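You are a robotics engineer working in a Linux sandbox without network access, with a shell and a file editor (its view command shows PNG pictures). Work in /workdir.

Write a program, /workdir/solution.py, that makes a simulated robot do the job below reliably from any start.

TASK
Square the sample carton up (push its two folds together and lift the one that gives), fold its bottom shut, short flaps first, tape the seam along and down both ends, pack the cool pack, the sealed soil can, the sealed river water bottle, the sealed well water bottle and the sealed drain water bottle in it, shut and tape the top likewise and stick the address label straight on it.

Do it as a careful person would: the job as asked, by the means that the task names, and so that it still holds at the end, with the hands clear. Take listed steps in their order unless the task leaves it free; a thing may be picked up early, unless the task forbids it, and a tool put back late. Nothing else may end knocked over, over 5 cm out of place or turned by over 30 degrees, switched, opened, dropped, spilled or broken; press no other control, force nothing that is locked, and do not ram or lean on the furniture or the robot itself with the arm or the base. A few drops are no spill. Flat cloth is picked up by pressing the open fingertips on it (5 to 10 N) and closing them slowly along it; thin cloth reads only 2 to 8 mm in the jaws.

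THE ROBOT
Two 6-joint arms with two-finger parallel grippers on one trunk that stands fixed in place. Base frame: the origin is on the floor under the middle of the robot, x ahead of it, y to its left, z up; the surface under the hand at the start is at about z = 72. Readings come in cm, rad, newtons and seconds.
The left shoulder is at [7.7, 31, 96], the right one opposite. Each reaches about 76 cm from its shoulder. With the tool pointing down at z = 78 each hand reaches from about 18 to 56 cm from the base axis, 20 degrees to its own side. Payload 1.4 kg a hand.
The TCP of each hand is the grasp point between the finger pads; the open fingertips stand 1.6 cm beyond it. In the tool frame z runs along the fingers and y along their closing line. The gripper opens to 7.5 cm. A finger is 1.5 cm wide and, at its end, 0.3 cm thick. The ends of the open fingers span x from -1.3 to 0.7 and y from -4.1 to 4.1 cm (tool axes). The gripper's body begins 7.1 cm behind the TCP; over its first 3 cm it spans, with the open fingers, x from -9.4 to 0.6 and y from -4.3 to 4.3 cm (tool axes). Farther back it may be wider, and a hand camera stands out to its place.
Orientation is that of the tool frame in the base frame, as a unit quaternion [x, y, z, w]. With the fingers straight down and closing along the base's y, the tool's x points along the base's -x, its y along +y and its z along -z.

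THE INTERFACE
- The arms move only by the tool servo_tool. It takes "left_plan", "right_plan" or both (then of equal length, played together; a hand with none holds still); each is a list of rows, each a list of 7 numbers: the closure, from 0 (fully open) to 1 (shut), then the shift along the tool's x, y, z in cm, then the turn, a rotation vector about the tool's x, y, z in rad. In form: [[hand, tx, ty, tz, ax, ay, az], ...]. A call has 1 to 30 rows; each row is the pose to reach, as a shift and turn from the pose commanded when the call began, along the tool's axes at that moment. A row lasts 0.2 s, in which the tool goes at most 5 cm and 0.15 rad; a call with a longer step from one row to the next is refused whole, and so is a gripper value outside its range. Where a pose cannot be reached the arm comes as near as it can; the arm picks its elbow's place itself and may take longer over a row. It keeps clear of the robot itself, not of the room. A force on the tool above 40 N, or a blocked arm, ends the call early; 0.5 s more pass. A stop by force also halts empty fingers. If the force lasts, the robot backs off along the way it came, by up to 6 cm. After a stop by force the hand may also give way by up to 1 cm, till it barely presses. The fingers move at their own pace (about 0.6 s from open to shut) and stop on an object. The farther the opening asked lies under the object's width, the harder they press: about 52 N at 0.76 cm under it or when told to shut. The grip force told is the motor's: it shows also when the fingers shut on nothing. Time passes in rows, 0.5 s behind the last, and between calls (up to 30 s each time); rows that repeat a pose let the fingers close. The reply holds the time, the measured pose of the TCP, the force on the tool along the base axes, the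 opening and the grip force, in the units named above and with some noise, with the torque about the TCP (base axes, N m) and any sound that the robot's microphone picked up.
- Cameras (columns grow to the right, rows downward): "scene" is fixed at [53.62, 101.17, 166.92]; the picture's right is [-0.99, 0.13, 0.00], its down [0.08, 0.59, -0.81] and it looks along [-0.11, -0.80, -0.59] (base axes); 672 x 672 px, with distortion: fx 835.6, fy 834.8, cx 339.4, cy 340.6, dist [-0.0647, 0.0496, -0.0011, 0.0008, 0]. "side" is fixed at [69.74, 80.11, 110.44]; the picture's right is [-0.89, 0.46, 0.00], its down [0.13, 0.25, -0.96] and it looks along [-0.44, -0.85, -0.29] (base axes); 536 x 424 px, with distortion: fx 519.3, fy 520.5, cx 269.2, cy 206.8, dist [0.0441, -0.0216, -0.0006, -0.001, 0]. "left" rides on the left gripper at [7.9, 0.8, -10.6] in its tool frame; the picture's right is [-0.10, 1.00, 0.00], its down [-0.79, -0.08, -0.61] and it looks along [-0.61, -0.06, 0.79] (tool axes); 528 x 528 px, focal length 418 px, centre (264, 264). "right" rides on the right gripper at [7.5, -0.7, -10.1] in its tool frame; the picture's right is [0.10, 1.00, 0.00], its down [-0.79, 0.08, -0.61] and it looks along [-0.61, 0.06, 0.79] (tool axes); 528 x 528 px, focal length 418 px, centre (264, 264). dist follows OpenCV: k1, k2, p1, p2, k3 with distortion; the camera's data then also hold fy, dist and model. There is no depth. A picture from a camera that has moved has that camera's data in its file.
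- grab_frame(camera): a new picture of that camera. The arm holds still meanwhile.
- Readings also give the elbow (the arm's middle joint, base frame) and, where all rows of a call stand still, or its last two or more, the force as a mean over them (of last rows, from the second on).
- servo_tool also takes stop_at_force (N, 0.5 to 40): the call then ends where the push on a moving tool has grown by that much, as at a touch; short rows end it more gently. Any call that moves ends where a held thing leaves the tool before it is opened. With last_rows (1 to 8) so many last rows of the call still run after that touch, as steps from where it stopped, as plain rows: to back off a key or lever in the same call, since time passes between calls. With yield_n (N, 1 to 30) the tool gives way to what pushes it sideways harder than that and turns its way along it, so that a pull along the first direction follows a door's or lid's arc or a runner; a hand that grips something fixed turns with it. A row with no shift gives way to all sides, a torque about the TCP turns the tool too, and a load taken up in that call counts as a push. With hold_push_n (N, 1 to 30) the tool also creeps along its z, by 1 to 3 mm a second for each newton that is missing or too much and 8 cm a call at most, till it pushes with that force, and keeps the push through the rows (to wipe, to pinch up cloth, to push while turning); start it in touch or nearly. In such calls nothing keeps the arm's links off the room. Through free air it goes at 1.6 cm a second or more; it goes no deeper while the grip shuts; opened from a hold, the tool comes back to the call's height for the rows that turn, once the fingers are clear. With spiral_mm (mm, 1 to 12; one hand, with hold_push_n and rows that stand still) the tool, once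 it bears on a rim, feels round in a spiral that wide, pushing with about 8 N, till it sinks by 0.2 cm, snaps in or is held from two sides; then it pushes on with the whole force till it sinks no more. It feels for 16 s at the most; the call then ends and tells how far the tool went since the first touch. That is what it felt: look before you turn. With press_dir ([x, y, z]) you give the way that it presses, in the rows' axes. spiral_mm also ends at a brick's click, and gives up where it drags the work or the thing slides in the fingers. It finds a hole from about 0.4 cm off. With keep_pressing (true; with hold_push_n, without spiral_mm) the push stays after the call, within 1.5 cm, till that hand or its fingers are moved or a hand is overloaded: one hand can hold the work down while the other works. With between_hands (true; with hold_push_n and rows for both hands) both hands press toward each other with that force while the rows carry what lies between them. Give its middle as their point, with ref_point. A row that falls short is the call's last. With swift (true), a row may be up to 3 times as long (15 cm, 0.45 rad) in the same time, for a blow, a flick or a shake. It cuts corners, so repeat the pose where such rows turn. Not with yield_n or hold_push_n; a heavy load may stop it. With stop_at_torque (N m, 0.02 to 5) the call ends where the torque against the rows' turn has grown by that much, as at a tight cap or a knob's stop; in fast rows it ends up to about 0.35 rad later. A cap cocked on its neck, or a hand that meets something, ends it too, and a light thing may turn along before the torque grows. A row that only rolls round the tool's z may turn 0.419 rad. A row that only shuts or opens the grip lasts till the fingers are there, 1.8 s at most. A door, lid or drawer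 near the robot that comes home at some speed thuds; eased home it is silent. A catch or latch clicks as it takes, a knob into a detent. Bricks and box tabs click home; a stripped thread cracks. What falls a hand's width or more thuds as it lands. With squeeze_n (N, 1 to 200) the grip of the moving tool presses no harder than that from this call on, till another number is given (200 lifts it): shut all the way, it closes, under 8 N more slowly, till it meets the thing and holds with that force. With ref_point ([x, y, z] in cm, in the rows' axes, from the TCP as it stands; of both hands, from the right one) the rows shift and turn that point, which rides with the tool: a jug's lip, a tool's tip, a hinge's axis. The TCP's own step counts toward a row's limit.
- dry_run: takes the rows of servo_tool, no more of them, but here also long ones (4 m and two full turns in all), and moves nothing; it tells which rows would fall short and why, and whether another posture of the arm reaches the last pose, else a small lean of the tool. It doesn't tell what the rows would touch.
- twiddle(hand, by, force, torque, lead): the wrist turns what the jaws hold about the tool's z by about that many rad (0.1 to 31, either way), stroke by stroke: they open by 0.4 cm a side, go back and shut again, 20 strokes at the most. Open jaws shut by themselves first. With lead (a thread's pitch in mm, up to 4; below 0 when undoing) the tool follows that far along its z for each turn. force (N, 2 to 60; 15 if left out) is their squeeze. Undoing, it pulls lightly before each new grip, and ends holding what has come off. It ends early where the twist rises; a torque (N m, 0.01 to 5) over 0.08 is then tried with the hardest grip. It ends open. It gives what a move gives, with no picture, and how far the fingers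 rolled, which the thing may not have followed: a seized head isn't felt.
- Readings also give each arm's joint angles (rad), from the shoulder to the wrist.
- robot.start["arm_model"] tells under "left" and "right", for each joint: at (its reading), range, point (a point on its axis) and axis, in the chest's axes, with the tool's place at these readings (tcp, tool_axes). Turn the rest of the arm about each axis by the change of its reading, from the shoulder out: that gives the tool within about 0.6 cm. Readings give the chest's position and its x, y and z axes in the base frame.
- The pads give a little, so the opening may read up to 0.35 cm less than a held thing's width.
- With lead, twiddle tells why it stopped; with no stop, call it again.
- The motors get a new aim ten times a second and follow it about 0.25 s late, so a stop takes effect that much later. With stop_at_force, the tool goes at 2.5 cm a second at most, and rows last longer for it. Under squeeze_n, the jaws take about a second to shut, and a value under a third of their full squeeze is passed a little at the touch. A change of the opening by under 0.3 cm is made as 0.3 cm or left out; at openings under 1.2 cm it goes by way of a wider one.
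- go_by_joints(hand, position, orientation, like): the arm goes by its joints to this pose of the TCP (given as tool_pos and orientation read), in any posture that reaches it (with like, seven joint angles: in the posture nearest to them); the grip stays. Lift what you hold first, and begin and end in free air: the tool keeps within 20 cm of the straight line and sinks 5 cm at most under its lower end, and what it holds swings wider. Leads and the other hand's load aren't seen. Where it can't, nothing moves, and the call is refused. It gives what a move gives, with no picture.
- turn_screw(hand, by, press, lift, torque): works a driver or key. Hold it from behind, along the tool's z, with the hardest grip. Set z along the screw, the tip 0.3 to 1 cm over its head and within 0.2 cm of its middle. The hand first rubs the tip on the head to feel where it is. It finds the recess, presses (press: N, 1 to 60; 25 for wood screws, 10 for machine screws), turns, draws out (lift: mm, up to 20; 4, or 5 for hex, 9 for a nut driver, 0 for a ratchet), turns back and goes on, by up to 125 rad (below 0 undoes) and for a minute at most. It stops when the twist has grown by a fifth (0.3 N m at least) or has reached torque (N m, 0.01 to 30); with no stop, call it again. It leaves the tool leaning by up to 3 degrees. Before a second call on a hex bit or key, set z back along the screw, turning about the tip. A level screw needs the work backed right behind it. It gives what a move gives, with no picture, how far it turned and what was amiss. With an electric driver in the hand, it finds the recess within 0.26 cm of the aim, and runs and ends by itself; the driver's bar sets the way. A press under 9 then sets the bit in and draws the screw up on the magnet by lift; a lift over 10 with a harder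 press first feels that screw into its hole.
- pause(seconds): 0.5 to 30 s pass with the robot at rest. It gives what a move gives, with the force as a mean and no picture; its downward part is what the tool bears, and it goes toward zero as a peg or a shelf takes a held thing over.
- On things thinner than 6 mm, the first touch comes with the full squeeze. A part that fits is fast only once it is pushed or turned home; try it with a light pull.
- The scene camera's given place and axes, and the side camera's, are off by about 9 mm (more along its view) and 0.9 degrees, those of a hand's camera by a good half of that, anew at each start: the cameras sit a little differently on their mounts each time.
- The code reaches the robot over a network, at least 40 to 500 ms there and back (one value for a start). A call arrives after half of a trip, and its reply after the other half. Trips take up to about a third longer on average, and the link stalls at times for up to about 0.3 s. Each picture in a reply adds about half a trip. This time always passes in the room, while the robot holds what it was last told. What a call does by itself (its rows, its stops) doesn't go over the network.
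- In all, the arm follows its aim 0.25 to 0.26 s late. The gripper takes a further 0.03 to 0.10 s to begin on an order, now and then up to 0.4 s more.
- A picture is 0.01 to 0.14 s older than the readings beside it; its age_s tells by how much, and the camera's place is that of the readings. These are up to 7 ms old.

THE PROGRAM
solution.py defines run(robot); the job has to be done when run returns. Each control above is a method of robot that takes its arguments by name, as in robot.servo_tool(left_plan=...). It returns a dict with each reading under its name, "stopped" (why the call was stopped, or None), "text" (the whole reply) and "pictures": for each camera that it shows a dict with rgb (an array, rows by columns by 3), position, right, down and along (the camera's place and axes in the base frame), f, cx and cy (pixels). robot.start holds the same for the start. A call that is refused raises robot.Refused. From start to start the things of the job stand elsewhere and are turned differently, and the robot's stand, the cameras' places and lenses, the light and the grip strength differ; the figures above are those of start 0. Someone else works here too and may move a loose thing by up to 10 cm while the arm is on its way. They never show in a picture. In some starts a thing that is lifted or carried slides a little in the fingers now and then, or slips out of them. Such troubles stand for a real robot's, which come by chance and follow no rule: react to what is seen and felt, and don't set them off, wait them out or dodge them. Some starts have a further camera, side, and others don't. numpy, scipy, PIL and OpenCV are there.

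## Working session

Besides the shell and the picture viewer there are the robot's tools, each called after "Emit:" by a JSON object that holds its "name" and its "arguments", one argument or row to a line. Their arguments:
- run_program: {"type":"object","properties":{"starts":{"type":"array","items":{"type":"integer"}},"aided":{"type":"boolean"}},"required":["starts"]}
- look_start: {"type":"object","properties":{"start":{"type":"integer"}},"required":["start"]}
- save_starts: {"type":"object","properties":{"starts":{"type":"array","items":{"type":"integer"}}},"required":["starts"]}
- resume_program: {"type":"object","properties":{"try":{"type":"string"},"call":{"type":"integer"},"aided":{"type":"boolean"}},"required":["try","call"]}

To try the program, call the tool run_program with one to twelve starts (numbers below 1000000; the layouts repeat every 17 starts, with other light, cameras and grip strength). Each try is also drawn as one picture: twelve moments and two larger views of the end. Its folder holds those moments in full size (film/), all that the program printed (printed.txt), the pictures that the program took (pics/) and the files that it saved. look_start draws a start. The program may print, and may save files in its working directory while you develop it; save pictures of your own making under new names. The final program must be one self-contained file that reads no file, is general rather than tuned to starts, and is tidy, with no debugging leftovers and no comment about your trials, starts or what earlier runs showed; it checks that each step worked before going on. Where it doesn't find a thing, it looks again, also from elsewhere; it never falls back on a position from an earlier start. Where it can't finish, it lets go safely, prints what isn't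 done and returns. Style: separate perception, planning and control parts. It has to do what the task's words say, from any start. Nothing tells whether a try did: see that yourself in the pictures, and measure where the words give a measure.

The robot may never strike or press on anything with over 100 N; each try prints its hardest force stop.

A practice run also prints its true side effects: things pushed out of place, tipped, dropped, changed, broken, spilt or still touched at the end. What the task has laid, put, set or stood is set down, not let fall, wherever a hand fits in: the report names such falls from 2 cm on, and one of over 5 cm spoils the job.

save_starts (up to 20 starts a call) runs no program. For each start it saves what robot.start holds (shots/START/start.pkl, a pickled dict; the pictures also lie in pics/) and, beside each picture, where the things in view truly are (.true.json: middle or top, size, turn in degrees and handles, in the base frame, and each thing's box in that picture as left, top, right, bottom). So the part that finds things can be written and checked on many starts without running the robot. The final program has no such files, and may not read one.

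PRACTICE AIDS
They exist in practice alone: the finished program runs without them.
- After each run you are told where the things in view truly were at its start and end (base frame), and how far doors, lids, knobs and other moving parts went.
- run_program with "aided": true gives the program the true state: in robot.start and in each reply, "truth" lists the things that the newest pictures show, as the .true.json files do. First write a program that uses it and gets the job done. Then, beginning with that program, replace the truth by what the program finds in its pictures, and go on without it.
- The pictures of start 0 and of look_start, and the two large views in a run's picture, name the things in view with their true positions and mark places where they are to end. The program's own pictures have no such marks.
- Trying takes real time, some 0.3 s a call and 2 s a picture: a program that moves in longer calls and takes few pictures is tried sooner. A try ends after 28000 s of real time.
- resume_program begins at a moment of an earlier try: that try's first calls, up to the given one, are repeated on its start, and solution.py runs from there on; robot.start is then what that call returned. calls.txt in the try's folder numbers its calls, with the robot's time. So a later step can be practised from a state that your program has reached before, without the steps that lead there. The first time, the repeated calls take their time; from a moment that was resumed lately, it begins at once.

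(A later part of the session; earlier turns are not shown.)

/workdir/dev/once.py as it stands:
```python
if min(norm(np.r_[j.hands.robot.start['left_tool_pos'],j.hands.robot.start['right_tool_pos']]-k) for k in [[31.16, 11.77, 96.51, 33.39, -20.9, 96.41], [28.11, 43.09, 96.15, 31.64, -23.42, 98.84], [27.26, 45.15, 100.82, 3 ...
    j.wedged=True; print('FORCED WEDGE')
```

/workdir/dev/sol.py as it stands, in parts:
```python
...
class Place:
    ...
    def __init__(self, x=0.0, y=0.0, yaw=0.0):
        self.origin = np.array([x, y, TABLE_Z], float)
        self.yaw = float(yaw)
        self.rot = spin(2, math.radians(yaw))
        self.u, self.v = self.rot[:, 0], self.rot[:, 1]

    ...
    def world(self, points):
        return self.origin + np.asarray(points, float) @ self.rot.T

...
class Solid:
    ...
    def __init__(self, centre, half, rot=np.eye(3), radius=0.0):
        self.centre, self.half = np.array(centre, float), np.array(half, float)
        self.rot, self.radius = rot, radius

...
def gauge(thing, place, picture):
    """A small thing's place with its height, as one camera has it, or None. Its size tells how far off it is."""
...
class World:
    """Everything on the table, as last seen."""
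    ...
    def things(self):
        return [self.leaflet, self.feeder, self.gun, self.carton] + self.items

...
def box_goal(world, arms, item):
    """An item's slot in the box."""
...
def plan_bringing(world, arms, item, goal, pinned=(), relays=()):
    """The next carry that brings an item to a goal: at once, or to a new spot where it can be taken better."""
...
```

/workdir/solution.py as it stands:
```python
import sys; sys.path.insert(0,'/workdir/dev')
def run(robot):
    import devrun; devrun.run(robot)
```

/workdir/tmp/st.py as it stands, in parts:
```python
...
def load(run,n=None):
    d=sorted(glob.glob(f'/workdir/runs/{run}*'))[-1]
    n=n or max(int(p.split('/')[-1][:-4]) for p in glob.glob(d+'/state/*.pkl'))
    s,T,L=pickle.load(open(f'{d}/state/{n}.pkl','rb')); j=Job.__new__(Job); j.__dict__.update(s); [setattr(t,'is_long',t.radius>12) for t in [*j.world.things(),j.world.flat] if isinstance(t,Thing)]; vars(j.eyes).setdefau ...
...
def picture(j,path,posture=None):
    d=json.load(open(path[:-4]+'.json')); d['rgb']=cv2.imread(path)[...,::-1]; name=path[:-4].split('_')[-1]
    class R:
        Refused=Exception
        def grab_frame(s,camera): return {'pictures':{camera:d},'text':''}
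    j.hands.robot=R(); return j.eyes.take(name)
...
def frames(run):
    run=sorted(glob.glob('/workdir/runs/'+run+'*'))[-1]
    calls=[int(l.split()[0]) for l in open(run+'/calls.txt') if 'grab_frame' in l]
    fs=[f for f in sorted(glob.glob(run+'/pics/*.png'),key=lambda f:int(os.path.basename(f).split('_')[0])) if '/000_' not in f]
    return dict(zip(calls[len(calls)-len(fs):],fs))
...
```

View /workdir/tmp/z.png

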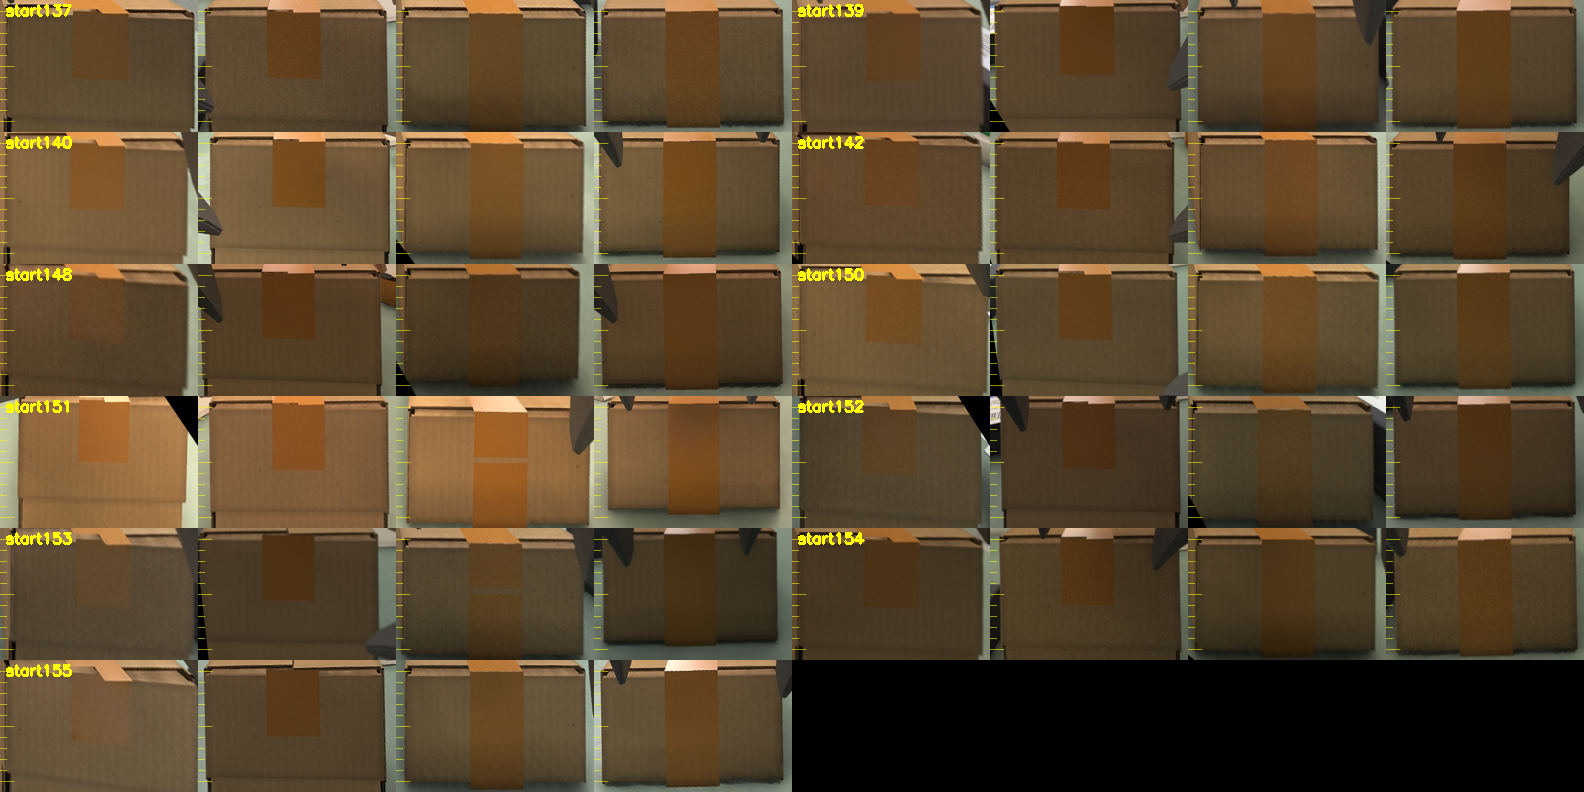

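```bash
cd /workdir/tmp; cat > r9.py <<'EOF'
from st import *
j,T=load('151_start144',566); w=j.world; item=w.items[0]
t=time.time(); c=plan_bringing(w,j.arms,item,box_goal(w,j.arms,item)); print(c and (c.hand,c.dip,c.pick_head,c.foot,c.merit,c.final),time.time()-t)
W=World() if not World.__init__.__code__.co_argcount-1 else None
print([(t.name,t.doubted_at) for t in [*W.things(),W.flat]] if W else 'x')
fs=frames('151_start144'); j,T=load('151_start144',389); j.eyes.hide_robot=lambda p:None
item=[t for t in j.world.items if 'river' in t.name][0]; p=picture(j,fs[455]); g=gauge(item,item.place,p); print(item.place.origin,g.origin)
EOF
python3 r9.py; cd ..; dev/build final; awk 'length>120' solution.py; wc -l solution.py; cp solution.py tmp/solution_152.py; rm -rf tmp/src_152; cp -r src tmp/src_152; rm -f dev/once.py; python3 - <<'EOF'
import ast,builtins
src=open('/workdir/solution.py').read(); tree=ast.parse(src)
import importlib.util
sp=importlib.util.spec_from_file_location('s','/workdir/solution.py'); m=importlib.util.module_from_spec(sp); sp.loader.exec_module(m)
import symtable
def walk(t):
    for s in t.get_symbols():
        if s.is_global() and s.is_referenced() and not hasattr(m,s.get_name()) and not hasattr(builtins,s.get_name()): print('undefined',s.get_name(),t.get_name())
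    for c in t.get_children(): walk(c)
walk(symtable.symtable(src,'s','exec'))
EOF
```

```text
('right', np.int64(31), np.float64(20.0), array([40.,  6., 72.]), np.float64(-0.715967470209147), False) 2.4426753520965576
[('leaflet', None), ('address label', None), ('tape gun', None), ('carton', None), ('cool pack', None), ('soil can', None), ('river water bottle', None), ('well water bottle', None), ('drain water bottle', None), ('carton', None)]
[68.   2.8 72. ] [68.2  2.3 71.3]
3779 solution.py
undefined x top
undefined y top
undefined u top
undefined angle top
undefined side top
undefined v top
undefined hand top
undefined dip top
undefined rolls top
undefined head top
undefined roll top
undefined hold top
undefined beyond top
undefined below top
undefined self top
```

Emit:
{"name": "run_program", "arguments": {
  "starts": [144,154,156,157,158,159,160,161,162,163,164,165],
  "aided": false
}}

```text
start 144: the program ran to its end; ended at 1782 s after 760 calls; force stops 0; side effects: none; picture: runs/152_start144/film.png
truly, at the start (base frame, cm): sample carton middle [33.1, -17.5, 72.2], turned -135.0 degrees; cool pack middle [44.6, -4.0, 73.2], turned -26.0 degrees; sample carton inside top [29.9, -14.4, 80.3], turned -135.0 degrees; sealed soil can middle [56.5, 21.6, 73.6], turned -83.0 degrees; sealed river water bottle middle [69.4, 1.2, 75.8], turned -135.0 degrees; sealed well water bottle middle [52.5, -15.4, 75.8], turned 141.0 degrees; sealed drain water bottle middle [66.1, 10.2, 75.8], turned -12.0 degrees; address label middle [61.7, -6.6, 79.5], turned -135.0 degrees; sample carton left wall middle [35.6, -15.1, 72.8], turned to 2.0 degrees (shut 90.0, open 0.0); sample carton front top flap middle [39.5, -24.0, 72.2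], turned to 0.0 degrees (shut 90.0, open 0.0); sample carton left top flap middle [41.8, -21.2, 72.8], turned to 0.0 degrees (shut 90.0, open 0.0); sample carton back wall middle [21.8, -28.8, 73.1], turned to 178.0 degrees (shut 90.0, open 0.0); sample carton back top flap middle [28.2, -35.3, 73.1], turned to 0.0 degrees (shut 90.0, open 0.0); sample carton front bottom flap middle [26.6, -11.1, 72.2], turned to 0.0 degrees (shut 90.0, open 0.0); sample carton left bottom flap middle [29.4, -8.9, 72.8], turned to 0.0 degrees (shut 90.0, open 0.0); sample carton back bottom flap middle [15.3, -22.4, 73.1], turned to 0.0 degrees (shut 90.0, open 0.0)
truly, at the end (base frame, cm): sample carton middle [48.4, -13.8, 77.2], turned -64.0 degrees; cool pack middle [43.0, -17.0, 73.9], turned -63.0 degrees; sample carton inside top [41.0, -17.3, 72.8], turned -64.0 degrees; sealed soil can middle [46.3, -14.1, 75.0], turned -61.0 degrees; sealed river water bottle middle [42.4, -6.3, 76.5], turned -31.0 degrees; sealed well water bottle middle [50.3, -22.9, 76.5], turned 166.0 degrees; sealed drain water bottle middle [38.6, -18.4, 76.1], turned 90.0 degrees; address label middle [44.1, -15.3, 82.5], turned -155.0 degrees; carton leaflet middle [31.6, -64.1, 85.3], turned -135.0 degrees; sample carton right top flap middle [44.3, -24.2, 81.9], turned to 89.9 degrees (shut 90.0, open 0.0); sample carton right wall middle [46.0, -27.9, 77.2], turned to 89.8 degrees (shut 90.0, open 0.0); sample carton back top flap middle [37.3, -19.2, 82.3], turned to 89.8 degrees (shut 90.0, open 0.0)
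truly, parts that move: sample carton left wall turns from 90 (shut) to 0 (open) degrees: 2 at the start, 2 to 119.1 on the way, 89.8 at the end; sample carton front top flap turns from 90 (shut) to 0 (open) degrees: 0 at the start, -1.1 to 90.3 on the way, 90.2 at the end; sample carton left top flap turns from 90 (shut) to 0 (open) degrees: 0 at the start, 0 to 108.5 on the way, 89.9 at the end; sample carton back wall turns from 90 (shut) to 0 (open) degrees: 178 at the start, 60.9 to 178 on the way, 90.2 at the end; sample carton back top flap turns from 90 (shut) to 0 (open) degrees: 0 at the start, -1.9 to 90.3 on the way, 89.8 at the end; sample carton front bottom flap turns from 90 (shut) to 0 (open) degrees: 0 at the start, -5.1 to 90.3 on the way, 90 at the end; sample carton left bottom flap turns from 90 (shut) to 0 (open) degrees: 0 at the start, -0.5 to 138.6 on the way, 89.7 at the end; sample carton back bottom flap turns from 90 (shut) to 0 (open) degrees: 0 at the start, -3.3 to 90.3 on the way, 90 at the end
The carton is packed, taped and labelled.

start 154: the program ran to its end; ended at 1956 s after 839 calls; force stops 0; side effects: none; picture: runs/152_start154/film.png
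truly, at the start (base frame, cm): sample carton middle [25.0, -15.9, 72.2], turned -125.0 degrees; cool pack middle [39.7, 9.2, 73.2], turned 52.0 degrees; sample carton inside top [21.4, -13.4, 80.3], turned -125.0 degrees; sealed soil can middle [53.3, 19.9, 73.6], turned -119.0 degrees; sealed river water bottle middle [32.0, 12.6, 75.8], turned 25.0 degrees; sealed well water bottle middle [35.2, -3.2, 75.8], turned 62.0 degrees; sealed drain water bottle middle [46.5, -6.7, 75.8], turned 28.0 degrees; address label middle [50.0, 6.5, 79.5], turned -146.0 degrees; sample carton left top flap middle [34.2, -18.0, 72.8], turned to 0.0 degrees (shut 90.0, open 0.0); sample carton front top flap middle [32.6, -21.1, 72.2], turned to 0.0 degrees (shut 90.0, open 0.0); sample carton left wall middle [27.0, -13.0, 72.8], turned to 2.0 degrees (shut 90.0, open 0.0); sample carton back top flap middle [23.5, -34.3, 73.1], turned to 0.0 degrees (shut 90.0, open 0.0); sample carton left bottom flap middle [19.8, -8.1, 72.8], turned to 0.0 degrees (shut 90.0, open 0.0); sample carton front bottom flap middle [17.5, -10.7, 72.2], turned to 0.0 degrees (shut 90.0, open 0.0); sample carton back wall middle [15.9, -29.1, 73.1], turned to 178.0 degrees (shut 90.0, open 0.0); sample carton back bottom flap middle [8.4, -23.9, 73.1], turned to 0.0 degrees (shut 90.0, open 0.0)
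truly, at the end (base frame, cm): sample carton middle [47.7, -7.5, 77.2], turned -56.0 degrees; cool pack middle [41.4, -11.2, 73.9], turned 125.0 degrees; sample carton inside top [40.9, -12.0, 72.8], turned -56.0 degrees; sealed soil can middle [41.3, -12.0, 76.7], turned -52.0 degrees; sealed river water bottle middle [35.9, -4.4, 76.5], turned -26.0 degrees; sealed well water bottle middle [46.2, -19.7, 76.5], turned 68.0 degrees; sealed drain water bottle middle [36.2, -14.8, 76.1], turned -177.0 degrees; address label middle [43.6, -9.7, 82.5], turned -145.0 degrees; carton leaflet middle [28.6, -58.8, 85.3], turned -135.0 degrees
truly, parts that move: sample carton left top flap turns from 90 (shut) to 0 (open) degrees: 0 at the start, 0 to 108.2 on the way, 89.9 at the end; sample carton front top flap turns from 90 (shut) to 0 (open) degrees: 0 at the start, -28.2 to 90.2 on the way, 90.2 at the end; sample carton left wall turns from 90 (shut) to 0 (open) degrees: 2 at the start, 2 to 98 on the way, 89.8 at the end; sample carton back top flap turns from 90 (shut) to 0 (open) degrees: 0 at the start, -0.7 to 90.3 on the way, 89.7 at the end; sample carton left bottom flap turns from 90 (shut) to 0 (open) degrees: 0 at the start, 0 to 113.3 on the way, 89.7 at the end; sample carton front bottom flap turns from 90 (shut) to 0 (open) degrees: 0 at the start, -6.2 to 90.3 on the way, 90 at the end; sample carton back wall turns from 90 (shut) to 0 (open) degrees: 178 at the start, 82 to 178 on the way, 90.2 at the end; sample carton back bottom flap turns from 90 (shut) to 0 (open) degrees: 0 at the start, -2.4 to 90.3 on the way, 90 at the end
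Trying again: stopped in row 6 (left hand): the held thing left the tool; the commanded pose is now the measured one
Trying again: the river water bottle is not in the fingers
Trying again: stopped in row 6 (left hand): the held thing left the tool; the commanded pose is now the measured one
Trying again: stopped in row 5 (right hand): the held thing left the tool; the commanded pose is now the measured one
The carton is packed, taped and labelled.

start 156: the program ran to its end; ended at 1301 s after 533 calls; force stops 0; side effects: none; picture: runs/152_start156/film.png
truly, at the start (base frame, cm): sample carton middle [24.7, -11.0, 72.2], turned -143.0 degrees; cool pack middle [38.9, 5.0, 73.2], turned 77.0 degrees; sample carton inside top [22.0, -7.4, 80.3], turned -143.0 degrees; sealed soil can middle [51.6, 17.6, 73.6], turned -55.0 degrees; sealed river water bottle middle [50.0, -3.5, 75.8], turned 24.0 degrees; sealed well water bottle middle [56.8, 5.3, 75.8], turned -70.0 degrees; sealed drain water bottle middle [64.6, 8.0, 75.8], turned -101.0 degrees; address label middle [56.8, -11.4, 79.5], turned -133.0 degrees; sample carton left top flap middle [32.7, -15.9, 72.8], turned to 0.0 degrees (shut 90.0, open 0.0); sample carton left wall middle [27.5, -8.9, 72.8], turned to 2.0 degrees (shut 90.0, open 0.0); sample carton front top flap middle [30.1, -18.3, 72.2], turned to 0.0 degrees (shut 90.0, open 0.0); sample carton left bottom flap middle [22.2, -1.9, 72.8], turned to 0.0 degrees (shut 90.0, open 0.0); sample carton front bottom flap middle [19.2, -3.7, 72.2], turned to 0.0 degrees (shut 90.0, open 0.0); sample carton back top flap middle [17.3, -27.9, 73.1], turned to 0.0 degrees (shut 90.0, open 0.0); sample carton back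 wall middle [11.8, -20.6, 73.1], turned to 178.0 degrees (shut 90.0, open 0.0); sample carton back bottom flap middle [6.4, -13.3, 73.1], turned to 0.0 degrees (shut 90.0, open 0.0)
truly, at the end (base frame, cm): sample carton middle [38.3, -14.3, 92.5], turned -57.0 degrees; cool pack middle [48.6, -34.8, 73.2], turned 21.0 degrees; sample carton inside top [44.9, -10.0, 87.6], turned -57.0 degrees; sealed soil can middle [57.6, -28.7, 73.6], turned -91.0 degrees; sealed river water bottle middle [51.8, -40.7, 75.8], turned -35.0 degrees; sealed well water bottle middle [27.7, -41.3, 75.8], turned -50.0 degrees; sealed drain water bottle middle [64.6, 8.0, 75.8], turned -101.0 degrees; address label middle [56.8, -11.4, 79.5], turned -133.0 degrees; carton leaflet middle [28.0, -60.6, 85.3], turned -135.0 degrees; sample carton right top flap middle [41.8, -26.3, 81.2], turned to -0.5 degrees (shut 90.0, open 0.0); sample carton front top flap middle [31.7, -18.7, 88.1], turned to 1.1 degrees (shut 90.0, open 0.0); sample carton front bottom flap middle [43.7, -10.8, 91.4], turned to 90.2 degrees (shut 90.0, open 0.0)
truly, parts that move: sample carton left top flap turns from 90 (shut) to 0 (open) degrees: 0 at the start, -1.3 to 0.4 on the way, -0.5 at the end; sample carton left wall turns from 90 (shut) to 0 (open) degrees: 2 at the start, 2 to 119.9 on the way, 89 at the end; sample carton front top flap turns from 90 (shut) to 0 (open) degrees: 0 at the start, -0.4 to 3.3 on the way, 1.1 at the end; sample carton left bottom flap turns from 90 (shut) to 0 (open) degrees: 0 at the start, 0 to 127.7 on the way, 89.9 at the end; sample carton front bottom flap turns from 90 (shut) to 0 (open) degrees: 0 at the start, -4.8 to 90.3 on the way, 90.2 at the end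; sample carton back top flap turns from 90 (shut) to 0 (open) degrees: 0 at the start, 0 to 2.4 on the way, 2.4 at the end; sample carton back wall turns from 90 (shut) to 0 (open) degrees: 178 at the start, 60.1 to 178 on the way, 91 at the end; sample carton back bottom flap turns from 90 (shut) to 0 (open) degrees: 0 at the start, -1.6 to 90.3 on the way, 90.1 at the end
Trying again: stopped in row 11 (left hand): the held thing left the tool; the commanded pose is now the measured one
Setback while trying to fold the long bottom flaps: a long flap jams against the short ones
Setback while trying to turn the box over: the carton is not to be seen as expected
Setback while trying to turn the box over: the carton is not to be seen as expected
Setback while trying to turn the box over: the carton is not to be seen as expected
Setback while trying to turn the box over: the carton is not to be seen as expected
Setback while trying to turn the box over: the carton is not to be seen as expected
Setback while trying to turn the box over: the carton is not to be seen as expected
Not done: turn the box over; pack the samples; fold the short top flaps; fold the long top flaps; tape the top; take the label; stick the label on; put the tape gun back

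start 157: the program ran to its end; ended at 1841 s after 768 calls; force stops 0; side effects: none; picture: runs/152_start157/film.png
truly, at the start (base frame, cm): sample carton middle [32.4, -5.6, 72.2], turned -122.0 degrees; cool pack middle [50.1, 14.2, 73.2], turned -134.0 degrees; sample carton inside top [28.6, -3.3, 80.3], turned -122.0 degrees; sealed soil can middle [57.4, -2.0, 73.6], turned 33.0 degrees; sealed river water bottle middle [61.7, -16.3, 75.8], turned -38.0 degrees; sealed well water bottle middle [52.5, 6.5, 75.8], turned -76.0 degrees; sealed drain water bottle middle [45.9, 20.4, 75.8], turned -93.0 degrees; address label middle [69.2, -2.7, 79.5], turned -128.0 degrees; sample carton back wall middle [23.9, -19.2, 73.1], turned to 178.0 degrees (shut 90.0, open 0.0); sample carton back bottom flap middle [16.1, -14.3, 73.1], turned to 0.0 degrees (shut 90.0, open 0.0); sample carton front bottom flap middle [24.6, -0.8, 72.2], turned to 0.0 degrees (shut 90.0, open 0.0); sample carton left wall middle [34.2, -2.7, 72.8], turned to 2.0 degrees (shut 90.0, open 0.0); sample carton left bottom flap middle [26.8, 2.0, 72.8], turned to 0.0 degrees (shut 90.0, open 0.0); sample carton back top flap middle [31.6, -24.0, 73.1], turned to 0.0 degrees (shut 90.0, open 0.0); sample carton front top flap middle [40.1, -10.5, 72.2], turned to 0.0 degrees (shut 90.0, open 0.0); sample carton left top flap middle [41.6, -7.3, 72.8], turned to 0.0 degrees (shut 90.0, open 0.0)
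truly, at the end (base frame, cm): sample carton middle [48.8, -12.6, 77.2], turned -59.0 degrees; cool pack middle [42.3, -16.3, 73.9], turned 121.0 degrees; sample carton inside top [41.7, -16.8, 72.8], turned -59.0 degrees; sealed soil can middle [42.3, -16.9, 76.7], turned 134.0 degrees; sealed river water bottle middle [37.2, -9.0, 76.5], turned 23.0 degrees; sealed well water bottle middle [46.3, -24.9, 76.5], turned -116.0 degrees; sealed drain water bottle middle [37.4, -19.5, 76.1], turned 138.0 degrees; address label middle [45.1, -14.6, 82.5], turned -148.0 degrees; carton leaflet middle [31.1, -64.2, 85.3], turned -134.0 degrees; sample carton right top flap middle [45.6, -23.4, 81.9], turned to 89.9 degrees (shut 90.0, open 0.0); sample carton back top flap middle [38.2, -18.9, 82.3], turned to 89.8 degrees (shut 90.0, open 0.0); sample carton right wall middle [47.7, -26.9, 77.2], turned to 89.8 degrees (shut 90.0, open 0.0)
truly, parts that move: sample carton back wall turns from 90 (shut) to 0 (open) degrees: 178 at the start, 61.7 to 178 on the way, 90.2 at the end; sample carton back bottom flap turns from 90 (shut) to 0 (open) degrees: 0 at the start, -5.9 to 90.3 on the way, 90 at the end; sample carton front bottom flap turns from 90 (shut) to 0 (open) degrees: 0 at the start, -4.6 to 90.3 on the way, 90 at the end; sample carton left wall turns from 90 (shut) to 0 (open) degrees: 2 at the start, 2 to 118.3 on the way, 89.8 at the end; sample carton left bottom flap turns from 90 (shut) to 0 (open) degrees: 0 at the start, -0.3 to 135.7 on the way, 89.7 at the end; sample carton back top flap turns from 90 (shut) to 0 (open) degrees: 0 at the start, -0.1 to 90.3 on the way, 89.8 at the end; sample carton front top flap turns from 90 (shut) to 0 (open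) degrees: 0 at the start, -28 to 90.3 on the way, 90.2 at the end; sample carton left top flap turns from 90 (shut) to 0 (open) degrees: 0 at the start, -0.1 to 108.6 on the way, 89.9 at the end
The carton is packed, taped and labelled.

start 158: the program ran to its end; ended at 1891 s after 756 calls; force stops 0; side effects: none; picture: runs/152_start158/film.png
truly, at the start (base frame, cm): sample carton middle [28.4, -18.5, 72.2], turned -131.0 degrees; cool pack middle [40.5, 4.5, 73.2], turned 42.0 degrees; sample carton inside top [25.0, -15.6, 80.3], turned -131.0 degrees; sealed soil can middle [43.3, 16.9, 73.6], turned -41.0 degrees; sealed river water bottle middle [43.6, -6.6, 75.8], turned -33.0 degrees; sealed well water bottle middle [51.0, 10.0, 75.8], turned 111.0 degrees; sealed drain water bottle middle [49.2, 23.2, 75.8], turned 48.0 degrees; address label middle [61.1, -0.7, 79.5], turned -171.0 degrees; sample carton left wall middle [30.7, -15.9, 72.8], turned to 2.0 degrees (shut 90.0, open 0.0); sample carton left bottom flap middle [24.1, -10.1, 72.8], turned to 0.0 degrees (shut 90.0, open 0.0); sample carton left top flap middle [37.3, -21.6, 72.8], turned to 0.0 degrees (shut 90.0, open 0.0); sample carton front bottom flap middle [21.5, -12.5, 72.2], turned to 0.0 degrees (shut 90.0, open 0.0); sample carton front top flap middle [35.2, -24.5, 72.2], turned to 0.0 degrees (shut 90.0, open 0.0); sample carton back wall middle [17.9, -30.6, 73.1], turned to 178.0 degrees (shut 90.0, open 0.0); sample carton back bottom flap middle [11.0, -24.6, 73.1], turned to 0.0 degrees (shut 90.0, open 0.0); sample carton back top flap middle [24.7, -36.6, 73.1], turned to 0.0 degrees (shut 90.0, open 0.0)
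truly, at the end (base frame, cm): sample carton middle [44.8, -10.2, 77.2], turned -60.0 degrees; cool pack middle [38.3, -13.1, 73.9], turned 120.0 degrees; sample carton inside top [37.7, -14.3, 72.8], turned -60.0 degrees; sealed soil can middle [38.0, -13.3, 76.7], turned 58.0 degrees; sealed river water bottle middle [33.2, -5.9, 76.5], turned 150.0 degrees; sealed well water bottle middle [42.9, -22.3, 76.5], turned 88.0 degrees; sealed drain water bottle middle [33.0, -17.2, 76.1], turned -105.0 degrees; address label middle [40.1, -12.5, 82.5], turned -151.0 degrees; carton leaflet middle [28.9, -60.5, 85.3], turned -134.0 degrees; sample carton right top flap middle [41.5, -20.9, 81.9], turned to 90.0 degrees (shut 90.0, open 0.0); sample carton right wall middle [43.6, -24.4, 77.2], turned to 89.7 degrees (shut 90.0, open 0.0)
truly, parts that move: sample carton left wall turns from 90 (shut) to 0 (open) degrees: 2 at the start, 2 to 120.2 on the way, 89.7 at the end; sample carton left bottom flap turns from 90 (shut) to 0 (open) degrees: 0 at the start, 0 to 117.9 on the way, 89.7 at the end; sample carton left top flap turns from 90 (shut) to 0 (open) degrees: 0 at the start, -0.1 to 111.3 on the way, 90 at the end; sample carton front bottom flap turns from 90 (shut) to 0 (open) degrees: 0 at the start, -5.3 to 90.3 on the way, 90 at the end; sample carton front top flap turns from 90 (shut) to 0 (open) degrees: 0 at the start, -34.7 to 90.3 on the way, 90.3 at the end; sample carton back wall turns from 90 (shut) to 0 (open) degrees: 178 at the start, 59.8 to 178 on the way, 90.3 at the end; sample carton back bottom flap turns from 90 (shut) to 0 (open) degrees: 0 at the start, -1.9 to 90.3 on the way, 90 at the end; sample carton back top flap turns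 from 90 (shut) to 0 (open) degrees: 0 at the start, -0.9 to 90.3 on the way, 89.8 at the end
The carton is packed, taped and labelled.

start 159: the program ran to its end; ended at 2071 s after 869 calls; force stops 0; side effects: none; picture: runs/152_start159/film.png
truly, at the start (base frame, cm): sample carton middle [51.9, -13.0, 72.2], turned -142.0 degrees; cool pack middle [50.3, 12.7, 73.2], turned 96.0 degrees; sample carton inside top [49.2, -9.5, 80.3], turned -142.0 degrees; sealed soil can middle [62.2, 18.0, 73.6], turned 123.0 degrees; sealed river water bottle middle [63.3, 3.5, 75.8], turned 104.0 degrees; sealed well water bottle middle [73.2, 6.0, 75.8], turned 29.0 degrees; sealed drain water bottle middle [73.4, 21.7, 75.8], turned -78.0 degrees; address label middle [77.9, -6.7, 79.5], turned -158.0 degrees; sample carton back bottom flap middle [33.7, -15.8, 73.1], turned to 0.0 degrees (shut 90.0, open 0.0); sample carton back wall middle [39.4, -22.9, 73.1], turned to 178.0 degrees (shut 90.0, open 0.0); sample carton front bottom flap middle [46.3, -5.9, 72.2], turned to 0.0 degrees (shut 90.0, open 0.0); sample carton left bottom flap middle [49.3, -4.0, 72.8], turned to 0.0 degrees (shut 90.0, open 0.0); sample carton back top flap middle [45.1, -30.1, 73.1], turned to 0.0 degrees (shut 90.0, open 0.0); sample carton left wall middle [54.7, -10.8, 72.8], turned to 2.0 degrees (shut 90.0, open 0.0); sample carton front top flap middle [57.6, -20.2, 72.2], turned to 0.0 degrees (shut 90.0, open 0.0); sample carton left top flap middle [60.1, -17.7, 72.8], turned to 0.0 degrees (shut 90.0, open 0.0)
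truly, at the end (base frame, cm): sample carton middle [46.3, -7.8, 77.2], turned -28.0 degrees; cool pack middle [42.6, -15.2, 73.9], turned 154.0 degrees; sample carton inside top [42.5, -15.0, 72.8], turned -28.0 degrees; sealed soil can middle [44.3, -10.3, 75.1], turned -149.0 degrees; sealed river water bottle middle [36.9, -5.3, 76.5], turned -114.0 degrees; sealed well water bottle middle [52.8, -13.8, 76.5], turned -82.0 degrees; sealed drain water bottle middle [39.9, -18.9, 76.1], turned 156.0 degrees; address label middle [77.9, -6.7, 79.5], turned -158.0 degrees; carton leaflet middle [46.1, -56.6, 85.3], turned -138.0 degrees; red tape gun middle [18.1, -43.3, 74.9], turned -29.0 degrees; sample carton back top flap middle [40.6, -18.7, 82.3], turned to 90.2 degrees (shut 90.0, open 0.0)
truly, parts that move: sample carton back bottom flap turns from 90 (shut) to 0 (open) degrees: 0 at the start, -6 to 90.3 on the way, 90 at the end; sample carton back wall turns from 90 (shut) to 0 (open) degrees: 178 at the start, 63.3 to 178 on the way, 90.1 at the end; sample carton front bottom flap turns from 90 (shut) to 0 (open) degrees: 0 at the start, -6.6 to 90.3 on the way, 90 at the end; sample carton left bottom flap turns from 90 (shut) to 0 (open) degrees: 0 at the start, 0 to 117.1 on the way, 89.7 at the end; sample carton back top flap turns from 90 (shut) to 0 (open) degrees: 0 at the start, 0 to 90.3 on the way, 90.2 at the end; sample carton left wall turns from 90 (shut) to 0 (open) degrees: 2 at the start, 2 to 116.7 on the way, 89.9 at the end; sample carton front top flap turns from 90 (shut) to 0 (open) degrees: 0 at the start, -1.6 to 90.3 on the way, 90.2 at the end; sample carton left top flap turns from 90 (shut) to 0 (open) degrees: 0 at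 the start, -0.3 to 105.3 on the way, 89.9 at the end
Trying again: the cool pack is not where it was
Trying again: the cool pack is not where it was
Trying again: the cool pack is not where it was
Setback while trying to tape the top: a long flap does not shut
Setback while trying to tape the top: no room for the hand
Setback while trying to tape the top: stopped in row 22 (right hand): the arm was blocked; the commanded pose is now the measured one
Setback while trying to tape the top: no room for the hand
Setback while trying to tape the top: stopped in row 22 (right hand): the arm was blocked; the commanded pose is now the measured one
Setback while trying to tape the top: no room for the hand
Not done: tape the top; take the label; stick the label on; put the tape gun back

start 160: the program ran to its end; ended at 2122 s after 761 calls; force stops 0; side effects: none; picture: runs/152_start160/film.png
truly, at the start (base frame, cm): sample carton middle [36.3, 14.1, 72.2], turned -70.0 degrees; cool pack middle [31.0, 35.9, 73.2], turned -28.0 degrees; sample carton inside top [32.1, 12.6, 80.3], turned -70.0 degrees; sealed soil can middle [43.6, 46.7, 73.6], turned -84.0 degrees; sealed river water bottle middle [56.0, 19.3, 75.8], turned 133.0 degrees; sealed well water bottle middle [48.2, 33.5, 75.8], turned 167.0 degrees; sealed drain water bottle middle [55.4, 54.7, 75.8], turned 44.0 degrees; address label middle [58.8, 42.0, 79.5], turned -82.0 degrees; sample carton back bottom flap middle [33.1, -4.0, 73.1], turned to 0.0 degrees (shut 90.0, open 0.0); sample carton front bottom flap middle [27.7, 11.0, 72.2], turned to 0.0 degrees (shut 90.0, open 0.0); sample carton left bottom flap middle [26.9, 14.5, 72.8], turned to 0.0 degrees (shut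 90.0, open 0.0); sample carton right bottom flap middle [34.6, -7.2, 72.5], turned to -0.0 degrees (shut 90.0, open 0.0); sample carton back wall middle [41.7, -1.0, 73.1], turned to 178.0 degrees (shut 90.0, open 0.0); sample carton left wall middle [35.2, 17.4, 72.8], turned to 2.0 degrees (shut 90.0, open 0.0); sample carton right wall middle [42.9, -4.3, 72.5], turned to 2.0 degrees (shut 90.0, open 0.0); sample carton back top flap middle [50.3, 2.1, 73.1], turned to 0.0 degrees (shut 90.0, open 0.0)
truly, at the end (base frame, cm): sample carton middle [47.0, -1.5, 77.2], turned -57.0 degrees; cool pack middle [39.9, -5.4, 73.9], turned 122.0 degrees; sample carton inside top [40.1, -5.9, 72.8], turned -57.0 degrees; sealed soil can middle [40.0, -6.6, 76.7], turned 158.0 degrees; sealed river water bottle middle [34.9, 1.6, 76.5], turned -125.0 degrees; sealed well water bottle middle [44.8, -13.9, 76.5], turned 141.0 degrees; sealed drain water bottle middle [35.4, -9.1, 76.1], turned -52.0 degrees; address label middle [42.9, -3.4, 82.5], turned -147.0 degrees; collection vial middle [32.8, -63.5, 77.3], turned -90.0 degrees; collection vial middle [32.8, -67.5, 77.3], turned -90.0 degrees; collection vial middle [32.8, -71.5, 77.3], turned -90.0 degrees; collection vial middle [32.8, -75.5, 77.3], turned -90.0 degrees
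truly, parts that move: sample carton back bottom flap turns from 90 (shut) to 0 (open) degrees: 0 at the start, -6.7 to 90.3 on the way, 90 at the end; sample carton front bottom flap turns from 90 (shut) to 0 (open) degrees: 0 at the start, -3.6 to 90.3 on the way, 90 at the end; sample carton left bottom flap turns from 90 (shut) to 0 (open) degrees: 0 at the start, 0 to 129.3 on the way, 89.7 at the end; sample carton right bottom flap turns from 90 (shut) to 0 (open) degrees: -0 at the start, -2.3 to 112.3 on the way, 89.7 at the end; sample carton back wall turns from 90 (shut) to 0 (open) degrees: 178 at the start, 58.2 to 178 on the way, 90.2 at the end; sample carton left wall turns from 90 (shut) to 0 (open) degrees: 2 at the start, 2 to 121.8 on the way, 89.8 at the end; sample carton right wall turns from 90 (shut) to 0 (open) degrees: 2 at the start, 2 to 121.8 on the way, 89.8 at the end; sample carton back top flap turns from 90 (shut) to 0 (open) degrees: 0 at the start, 0 to 90.3 on the way, 89.7 at the end
Trying again: stopped in row 7 (right hand): the held thing left the tool; the commanded pose is now the measured one
The carton is packed, taped and labelled.

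start 161: the program ran to its end; ended at 1786 s after 738 calls; force stops 0; side effects: none; picture: runs/152_start161/film.png
truly, at the start (base frame, cm): sample carton middle [33.1, -17.5, 72.2], turned -135.0 degrees; cool pack middle [44.6, -4.0, 73.2], turned -26.0 degrees; sample carton inside top [29.9, -14.4, 80.3], turned -135.0 degrees; sealed soil can middle [56.5, 21.6, 73.6], turned -83.0 degrees; sealed river water bottle middle [69.4, 1.2, 75.8], turned -135.0 degrees; sealed well water bottle middle [52.5, -15.4, 75.8], turned 141.0 degrees; sealed drain water bottle middle [66.1, 10.2, 75.8], turned -12.0 degrees; address label middle [61.7, -6.6, 79.5], turned -135.0 degrees; sample carton left wall middle [35.6, -15.1, 72.8], turned to 2.0 degrees (shut 90.0, open 0.0); sample carton left top flap middle [41.8, -21.2, 72.8], turned to 0.0 degrees (shut 90.0, open 0.0); sample carton front top flap middle [39.5, -24.0, 72.2], turned to 0.0 degrees (shut 90.0, open 0.0); sample carton back wall middle [21.8, -28.8, 73.1], turned to 178.0 degrees (shut 90.0, open 0.0); sample carton back top flap middle [28.2, -35.3, 73.1], turned to 0.0 degrees (shut 90.0, open 0.0); sample carton left bottom flap middle [29.4, -8.9, 72.8], turned to 0.0 degrees (shut 90.0, open 0.0); sample carton front bottom flap middle [26.6, -11.1, 72.2], turned to 0.0 degrees (shut 90.0, open 0.0); sample carton back bottom flap middle [15.3, -22.4, 73.1], turned to 0.0 degrees (shut 90.0, open 0.0)
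truly, at the end (base frame, cm): sample carton middle [48.5, -12.4, 77.2], turned -60.0 degrees; cool pack middle [41.9, -16.7, 73.9], turned -58.0 degrees; sample carton inside top [41.4, -16.5, 72.8], turned -60.0 degrees; sealed soil can middle [41.6, -16.4, 76.7], turned 0.0 degrees; sealed river water bottle middle [37.0, -8.2, 76.5], turned -35.0 degrees; sealed well water bottle middle [45.8, -24.7, 76.5], turned -21.0 degrees; sealed drain water bottle middle [36.4, -19.3, 76.1], turned 156.0 degrees; address label middle [44.5, -14.1, 82.5], turned -150.0 degrees; carton leaflet middle [31.6, -64.1, 85.3], turned -135.0 degrees; sample carton right top flap middle [45.2, -23.1, 81.9], turned to 89.9 degrees (shut 90.0, open 0.0); sample carton right wall middle [47.2, -26.6, 77.2], turned to 89.8 degrees (shut 90.0, open 0.0); sample carton back top flap middle [37.9, -18.5, 82.3], turned to 89.8 degrees (shut 90.0, open 0.0)
truly, parts that move: sample carton left wall turns from 90 (shut) to 0 (open) degrees: 2 at the start, 2 to 121.2 on the way, 89.8 at the end; sample carton left top flap turns from 90 (shut) to 0 (open) degrees: 0 at the start, 0 to 107.7 on the way, 89.9 at the end; sample carton front top flap turns from 90 (shut) to 0 (open) degrees: 0 at the start, -28.2 to 90.3 on the way, 90.2 at the end; sample carton back wall turns from 90 (shut) to 0 (open) degrees: 178 at the start, 58.8 to 178 on the way, 90.2 at the end; sample carton back top flap turns from 90 (shut) to 0 (open) degrees: 0 at the start, 0 to 90.3 on the way, 89.8 at the end; sample carton left bottom flap turns from 90 (shut) to 0 (open) degrees: 0 at the start, -1.3 to 145.6 on the way, 89.7 at the end; sample carton front bottom flap turns from 90 (shut) to 0 (open)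 degrees: 0 at the start, -4.9 to 90.3 on the way, 90 at the end; sample carton back bottom flap turns from 90 (shut) to 0 (open) degrees: 0 at the start, -4.2 to 90.3 on the way, 90 at the end
The carton is packed, taped and labelled.

start 162: the program ran to its end; ended at 2102 s after 765 calls; force stops 0; side effects: none; picture: runs/152_start162/film.png
truly, at the start (base frame, cm): sample carton middle [44.1, 6.8, 72.2], turned -81.0 degrees; cool pack middle [52.5, 51.9, 73.2], turned -161.0 degrees; sample carton inside top [39.7, 6.1, 80.3], turned -81.0 degrees; sealed soil can middle [40.6, 45.8, 73.6], turned -148.0 degrees; sealed river water bottle middle [35.0, 25.3, 75.8], turned 110.0 degrees; sealed well water bottle middle [45.4, 22.9, 75.8], turned 15.0 degrees; sealed drain water bottle middle [31.4, 45.3, 75.8], turned -11.0 degrees; address label middle [58.7, 37.9, 79.5], turned -81.0 degrees; sample carton left bottom flap middle [34.9, 8.8, 72.8], turned to 0.0 degrees (shut 90.0, open 0.0); sample carton front bottom flap middle [35.1, 5.3, 72.2], turned to 0.0 degrees (shut 90.0, open 0.0); sample carton back bottom flap middle [37.7, -10.5, 73.1], turned to 0.0 degrees (shut 90.0, open 0.0); sample carton left wall middle [43.5, 10.2, 72.8], turned to 2.0 degrees (shut 90.0, open 0.0); sample carton right bottom flap middle [38.6, -13.9, 72.5], turned to -0.0 degrees (shut 90.0, open 0.0); sample carton back wall middle [46.7, -9.0, 73.1], turned to 178.0 degrees (shut 90.0, open 0.0); sample carton right wall middle [47.2, -12.5, 72.5], turned to 2.0 degrees (shut 90.0, open 0.0); sample carton left top flap middle [52.2, 11.6, 72.8], turned to 0.0 degrees (shut 90.0, open 0.0)
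truly, at the end (base frame, cm): sample carton middle [50.3, -11.4, 77.2], turned -61.0 degrees; cool pack middle [43.7, -16.1, 73.9], turned 118.0 degrees; sample carton inside top [43.2, -15.3, 72.8], turned -61.0 degrees; sealed soil can middle [43.7, -16.7, 76.7], turned 144.0 degrees; sealed river water bottle middle [39.0, -8.4, 76.5], turned 49.0 degrees; sealed well water bottle middle [46.4, -24.3, 76.5], turned -10.0 degrees; sealed drain water bottle middle [39.0, -18.4, 76.1], turned 55.0 degrees; address label middle [46.2, -14.1, 82.5], turned -150.0 degrees; collection vial middle [37.8, -68.5, 77.3], turned -90.0 degrees; collection vial middle [37.8, -72.5, 77.3], turned -90.0 degrees; red tape gun middle [48.8, -34.4, 74.9], turned 15.0 degrees; collection vial middle [37.8, -76.5, 77.3], turned -90.0 degrees; sample carton right wall middle [48.8, -25.6, 77.2], turned to 89.8 degrees (shut 90.0, open 0.0); sample carton back top flap middle [39.6, -17.3, 82.3], turned to 89.7 degrees (shut 90.0, open 0.0)
truly, parts that move: sample carton left bottom flap turns from 90 (shut) to 0 (open) degrees: 0 at the start, 0 to 128.3 on the way, 89.7 at the end; sample carton front bottom flap turns from 90 (shut) to 0 (open) degrees: 0 at the start, -4.1 to 90.3 on the way, 90 at the end; sample carton back bottom flap turns from 90 (shut) to 0 (open) degrees: 0 at the start, -5.6 to 90.3 on the way, 90 at the end; sample carton left wall turns from 90 (shut) to 0 (open) degrees: 2 at the start, 2 to 114.9 on the way, 89.8 at the end; sample carton right bottom flap turns from 90 (shut) to 0 (open) degrees: -0 at the start, -2.1 to 116 on the way, 89.7 at the end; sample carton back wall turns from 90 (shut) to 0 (open) degrees: 178 at the start, 65.1 to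 178 on the way, 90.2 at the end; sample carton right wall turns from 90 (shut) to 0 (open) degrees: 2 at the start, 2 to 114.9 on the way, 89.8 at the end; sample carton left top flap turns from 90 (shut) to 0 (open) degrees: 0 at the start, -0.3 to 105.6 on the way, 90 at the end
Setback while trying to stand it up: the carton is not where it was
Trying again: the soil can is not in the fingers
The carton is packed, taped and labelled.

start 163: the program ran to its end; ended at 1777 s after 773 calls; force stops 0; side effects: none; picture: runs/152_start163/film.png
truly, at the start (base frame, cm): sample carton middle [32.7, 1.3, 72.2], turned -129.0 degrees; cool pack middle [57.2, 12.3, 73.2], turned 104.0 degrees; sample carton inside top [29.3, 4.1, 80.3], turned -129.0 degrees; sealed soil can middle [56.0, 30.0, 73.6], turned 163.0 degrees; sealed river water bottle middle [67.8, 25.4, 75.8], turned -154.0 degrees; sealed well water bottle middle [50.9, 24.3, 75.8], turned 56.0 degrees; sealed drain water bottle middle [76.7, 12.3, 75.8], turned 37.0 degrees; address label middle [65.0, -4.2, 79.5], turned -162.0 degrees; sample carton back wall middle [22.7, -11.1, 73.1], turned to 178.0 degrees (shut 90.0, open 0.0); sample carton left wall middle [34.9, 4.1, 72.8], turned to 2.0 degrees (shut 90.0, open 0.0); sample carton back bottom flap middle [15.6, -5.4, 73.1], turned to 0.0 degrees (shut 90.0, open 0.0); sample carton front bottom flap middle [25.6, 7.1, 72.2], turned to 0.0 degrees (shut 90.0, open 0.0); sample carton back top flap middle [29.8, -16.8, 73.1], turned to 0.0 degrees (shut 90.0, open 0.0); sample carton left bottom flap middle [28.1, 9.6, 72.8], turned to 0.0 degrees (shut 90.0, open 0.0); sample carton front top flap middle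 [39.9, -4.4, 72.2], turned to 0.0 degrees (shut 90.0, open 0.0); sample carton left top flap middle [41.8, -1.4, 72.8], turned to 0.0 degrees (shut 90.0, open 0.0)
truly, at the end (base frame, cm): sample carton middle [48.5, -8.7, 77.2], turned -64.0 degrees; cool pack middle [41.9, -12.5, 73.9], turned -64.0 degrees; sealed soil can middle [41.8, -12.8, 76.7], turned 57.0 degrees; sealed river water bottle middle [37.6, -3.9, 76.5], turned -99.0 degrees; sealed well water bottle middle [45.3, -20.9, 76.5], turned -162.0 degrees; sealed drain water bottle middle [36.1, -15.1, 76.1], turned 161.0 degrees; address label middle [43.8, -10.6, 82.5], turned -153.0 degrees; carton leaflet middle [38.0, -52.7, 85.3], turned -132.0 degrees; red tape gun middle [13.4, -35.6, 74.9], turned -35.0 degrees
truly, parts that move: sample carton back wall turns from 90 (shut) to 0 (open) degrees: 178 at the start, 59 to 178 on the way, 90.2 at the end; sample carton left wall turns from 90 (shut) to 0 (open) degrees: 2 at the start, 2 to 121 on the way, 89.8 at the end; sample carton back bottom flap turns from 90 (shut) to 0 (open) degrees: 0 at the start, -5.9 to 90.3 on the way, 90 at the end; sample carton front bottom flap turns from 90 (shut) to 0 (open) degrees: 0 at the start, -6.2 to 90.3 on the way, 90 at the end; sample carton back top flap turns from 90 (shut) to 0 (open) degrees: 0 at the start, -0.2 to 90.3 on the way, 89.7 at the end; sample carton left bottom flap turns from 90 (shut) to 0 (open) degrees: 0 at the start, 0 to 140.7 on the way, 89.7 at the end; sample carton front top flap turns from 90 (shut) to 0 (open) degrees: 0 at the start, -31.2 to 90.2 on the way, 90.2 at the end; sample carton left top flap turns from 90 (shut) to 0 (open) degrees: 0 at the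 start, -0.2 to 106.3 on the way, 89.9 at the end
The carton is packed, taped and labelled.

start 164: the program ran to its end; ended at 1827 s after 738 calls; force stops 0; side effects: none; picture: runs/152_start164/film.png
truly, at the start (base frame, cm): sample carton middle [24.1, -18.0, 72.2], turned -130.0 degrees; cool pack middle [38.6, -0.6, 73.2], turned -144.0 degrees; sample carton inside top [20.6, -15.1, 80.3], turned -130.0 degrees; sealed soil can middle [51.6, 17.7, 73.6], turned 56.0 degrees; sealed river water bottle middle [35.0, 6.8, 75.8], turned -157.0 degrees; sealed well water bottle middle [37.0, 16.1, 75.8], turned -50.0 degrees; sealed drain water bottle middle [48.5, -13.4, 75.8], turned 138.0 degrees; address label middle [55.1, 6.1, 79.5], turned -159.0 degrees; sample carton left top flap middle [33.0, -20.9, 72.8], turned to 0.0 degrees (shut 90.0, open 0.0); sample carton front top flap middle [31.0, -23.8, 72.2], turned to 0.0 degrees (shut 90.0, open 0.0); sample carton left wall middle [26.3, -15.3, 72.8], turned to 2.0 degrees (shut 90.0, open 0.0); sample carton back top flap middle [20.7, -36.1, 73.1], turned to 0.0 degrees (shut 90.0, open 0.0); sample carton left bottom flap middle [19.6, -9.6, 72.8], turned to 0.0 degrees (shut 90.0, open 0.0); sample carton front bottom flap middle [17.1, -12.1, 72.2], turned to 0.0 degrees (shut 90.0, open 0.0); sample carton back wall middle [13.7, -30.2, 73.1], turned to 178.0 degrees (shut 90.0, open 0.0); label feeder middle [56.1, 3.7, 75.7], turned -159.0 degrees
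truly, at the end (base frame, cm): sample carton middle [49.3, -6.2, 77.2], turned -56.0 degrees; cool pack middle [42.5, -10.2, 73.9], turned 126.0 degrees; sample carton inside top [42.6, -10.8, 72.8], turned -56.0 degrees; sealed river water bottle middle [37.2, -3.4, 76.5], turned 28.0 degrees; sealed well water bottle middle [47.4, -18.8, 76.5], turned 128.0 degrees; sealed drain water bottle middle [37.5, -13.8, 76.1], turned 171.0 degrees; address label middle [44.9, -8.4, 82.5], turned -145.0 degrees; carton leaflet middle [24.9, -64.4, 85.3], turned -136.0 degrees
truly, parts that move: sample carton left top flap turns from 90 (shut) to 0 (open) degrees: 0 at the start, -0.5 to 107.5 on the way, 90 at the end; sample carton front top flap turns from 90 (shut) to 0 (open) degrees: 0 at the start, -32.9 to 90.3 on the way, 90.3 at the end; sample carton left wall turns from 90 (shut) to 0 (open) degrees: 2 at the start, 2 to 116.2 on the way, 89.8 at the end; sample carton back top flap turns from 90 (shut) to 0 (open) degrees: 0 at the start, 0 to 90.3 on the way, 89.8 at the end; sample carton left bottom flap turns from 90 (shut) to 0 (open) degrees: 0 at the start, -0.1 to 138.5 on the way, 89.7 at the end; sample carton front bottom flap turns from 90 (shut) to 0 (open) degrees: 0 at the start, -4.3 to 90.3 on the way, 90 at the end; sample carton back wall turns from 90 (shut) to 0 (open) degrees: 178 at the start, 63.8 to 178 on the way, 90.2 at the end; sample carton back bottom flap turns from 90 (shut) to 0 (open) degrees: 0 at the start, -3.9 to 90.3 on the way, 90 at the end
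The carton is packed, taped and labelled.

start 165: the program ran to its end; ended at 1857 s after 788 calls; force stops 0; side effects: none; picture: runs/152_start165/film.png
truly, at the start (base frame, cm): sample carton middle [40.5, -7.4, 72.2], turned -156.0 degrees; cool pack middle [53.7, 4.9, 73.2], turned -45.0 degrees; sample carton inside top [38.7, -3.3, 80.3], turned -156.0 degrees; sealed soil can middle [57.4, 33.5, 73.6], turned 19.0 degrees; sealed river water bottle middle [62.1, 23.0, 75.8], turned -84.0 degrees; sealed well water bottle middle [43.4, 17.2, 75.8], turned 102.0 degrees; sealed drain water bottle middle [66.7, 16.1, 75.8], turned -12.0 degrees; address label middle [69.5, 0.9, 79.5], turned -128.0 degrees; sample carton back wall middle [25.9, -13.9, 73.1], turned to 178.0 degrees (shut 90.0, open 0.0); sample carton back bottom flap middle [22.2, -5.5, 73.1], turned to 0.0 degrees (shut 90.0, open 0.0); sample carton back top flap middle [29.5, -22.2, 73.1], turned to 0.0 degrees (shut 90.0, open 0.0); sample carton left wall middle [43.7, -6.0, 72.8], turned to 2.0 degrees (shut 90.0, open 0.0); sample carton front bottom flap middle [36.8, 0.9, 72.2], turned to 0.0 degrees (shut 90.0, open 0.0); sample carton front top flap middle [44.2, -15.8, 72.2], turned to 0.0 degrees (shut 90.0, open 0.0); sample carton left bottom flap middle [40.2, 2.0, 72.8], turned to 0.0 degrees (shut 90.0, open 0.0); sample carton left top flap middle [47.2, -14.0, 72.8], turned to 0.0 degrees (shut 90.0, open 0.0)
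truly, at the end (base frame, cm): sample carton middle [48.0, -0.4, 77.2], turned -46.0 degrees; cool pack middle [42.0, -5.5, 73.9], turned 136.0 degrees; sample carton inside top [42.0, -6.0, 72.8], turned -46.0 degrees; sealed soil can middle [42.3, -6.0, 76.7], turned 134.0 degrees; sealed drain water bottle middle [37.9, -9.7, 76.1], turned -51.0 degrees; address label middle [44.5, -3.1, 82.5], turned -136.0 degrees; carton leaflet middle [39.5, -50.0, 85.3], turned -135.0 degrees
truly, parts that move: sample carton back wall turns from 90 (shut) to 0 (open) degrees: 178 at the start, 64.3 to 178 on the way, 90.2 at the end; sample carton back bottom flap turns from 90 (shut) to 0 (open) degrees: 0 at the start, -5.6 to 90.3 on the way, 90 at the end; sample carton back top flap turns from 90 (shut) to 0 (open) degrees: 0 at the start, -0.2 to 90.3 on the way, 89.8 at the end; sample carton left wall turns from 90 (shut) to 0 (open) degrees: 2 at the start, 2 to 115.7 on the way, 89.8 at the end; sample carton front bottom flap turns from 90 (shut) to 0 (open) degrees: 0 at the start, -5.7 to 90.3 on the way, 90 at the end; sample carton front top flap turns from 90 (shut) to 0 (open) degrees: 0 at the start, -37.3 to 90.3 on the way, 90.2 at the end; sample carton left bottom flap turns from 90 (shut) to 0 (open) degrees: 0 at the start, 0 to 113.9 on the way, 89.7 at the end; sample carton left top flap turns from 90 (shut) to 0 (open) degrees: 0 at the start, -0.8 to 103.7 on the way, 89.9 at the end
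The carton is packed, taped and labelled.
```

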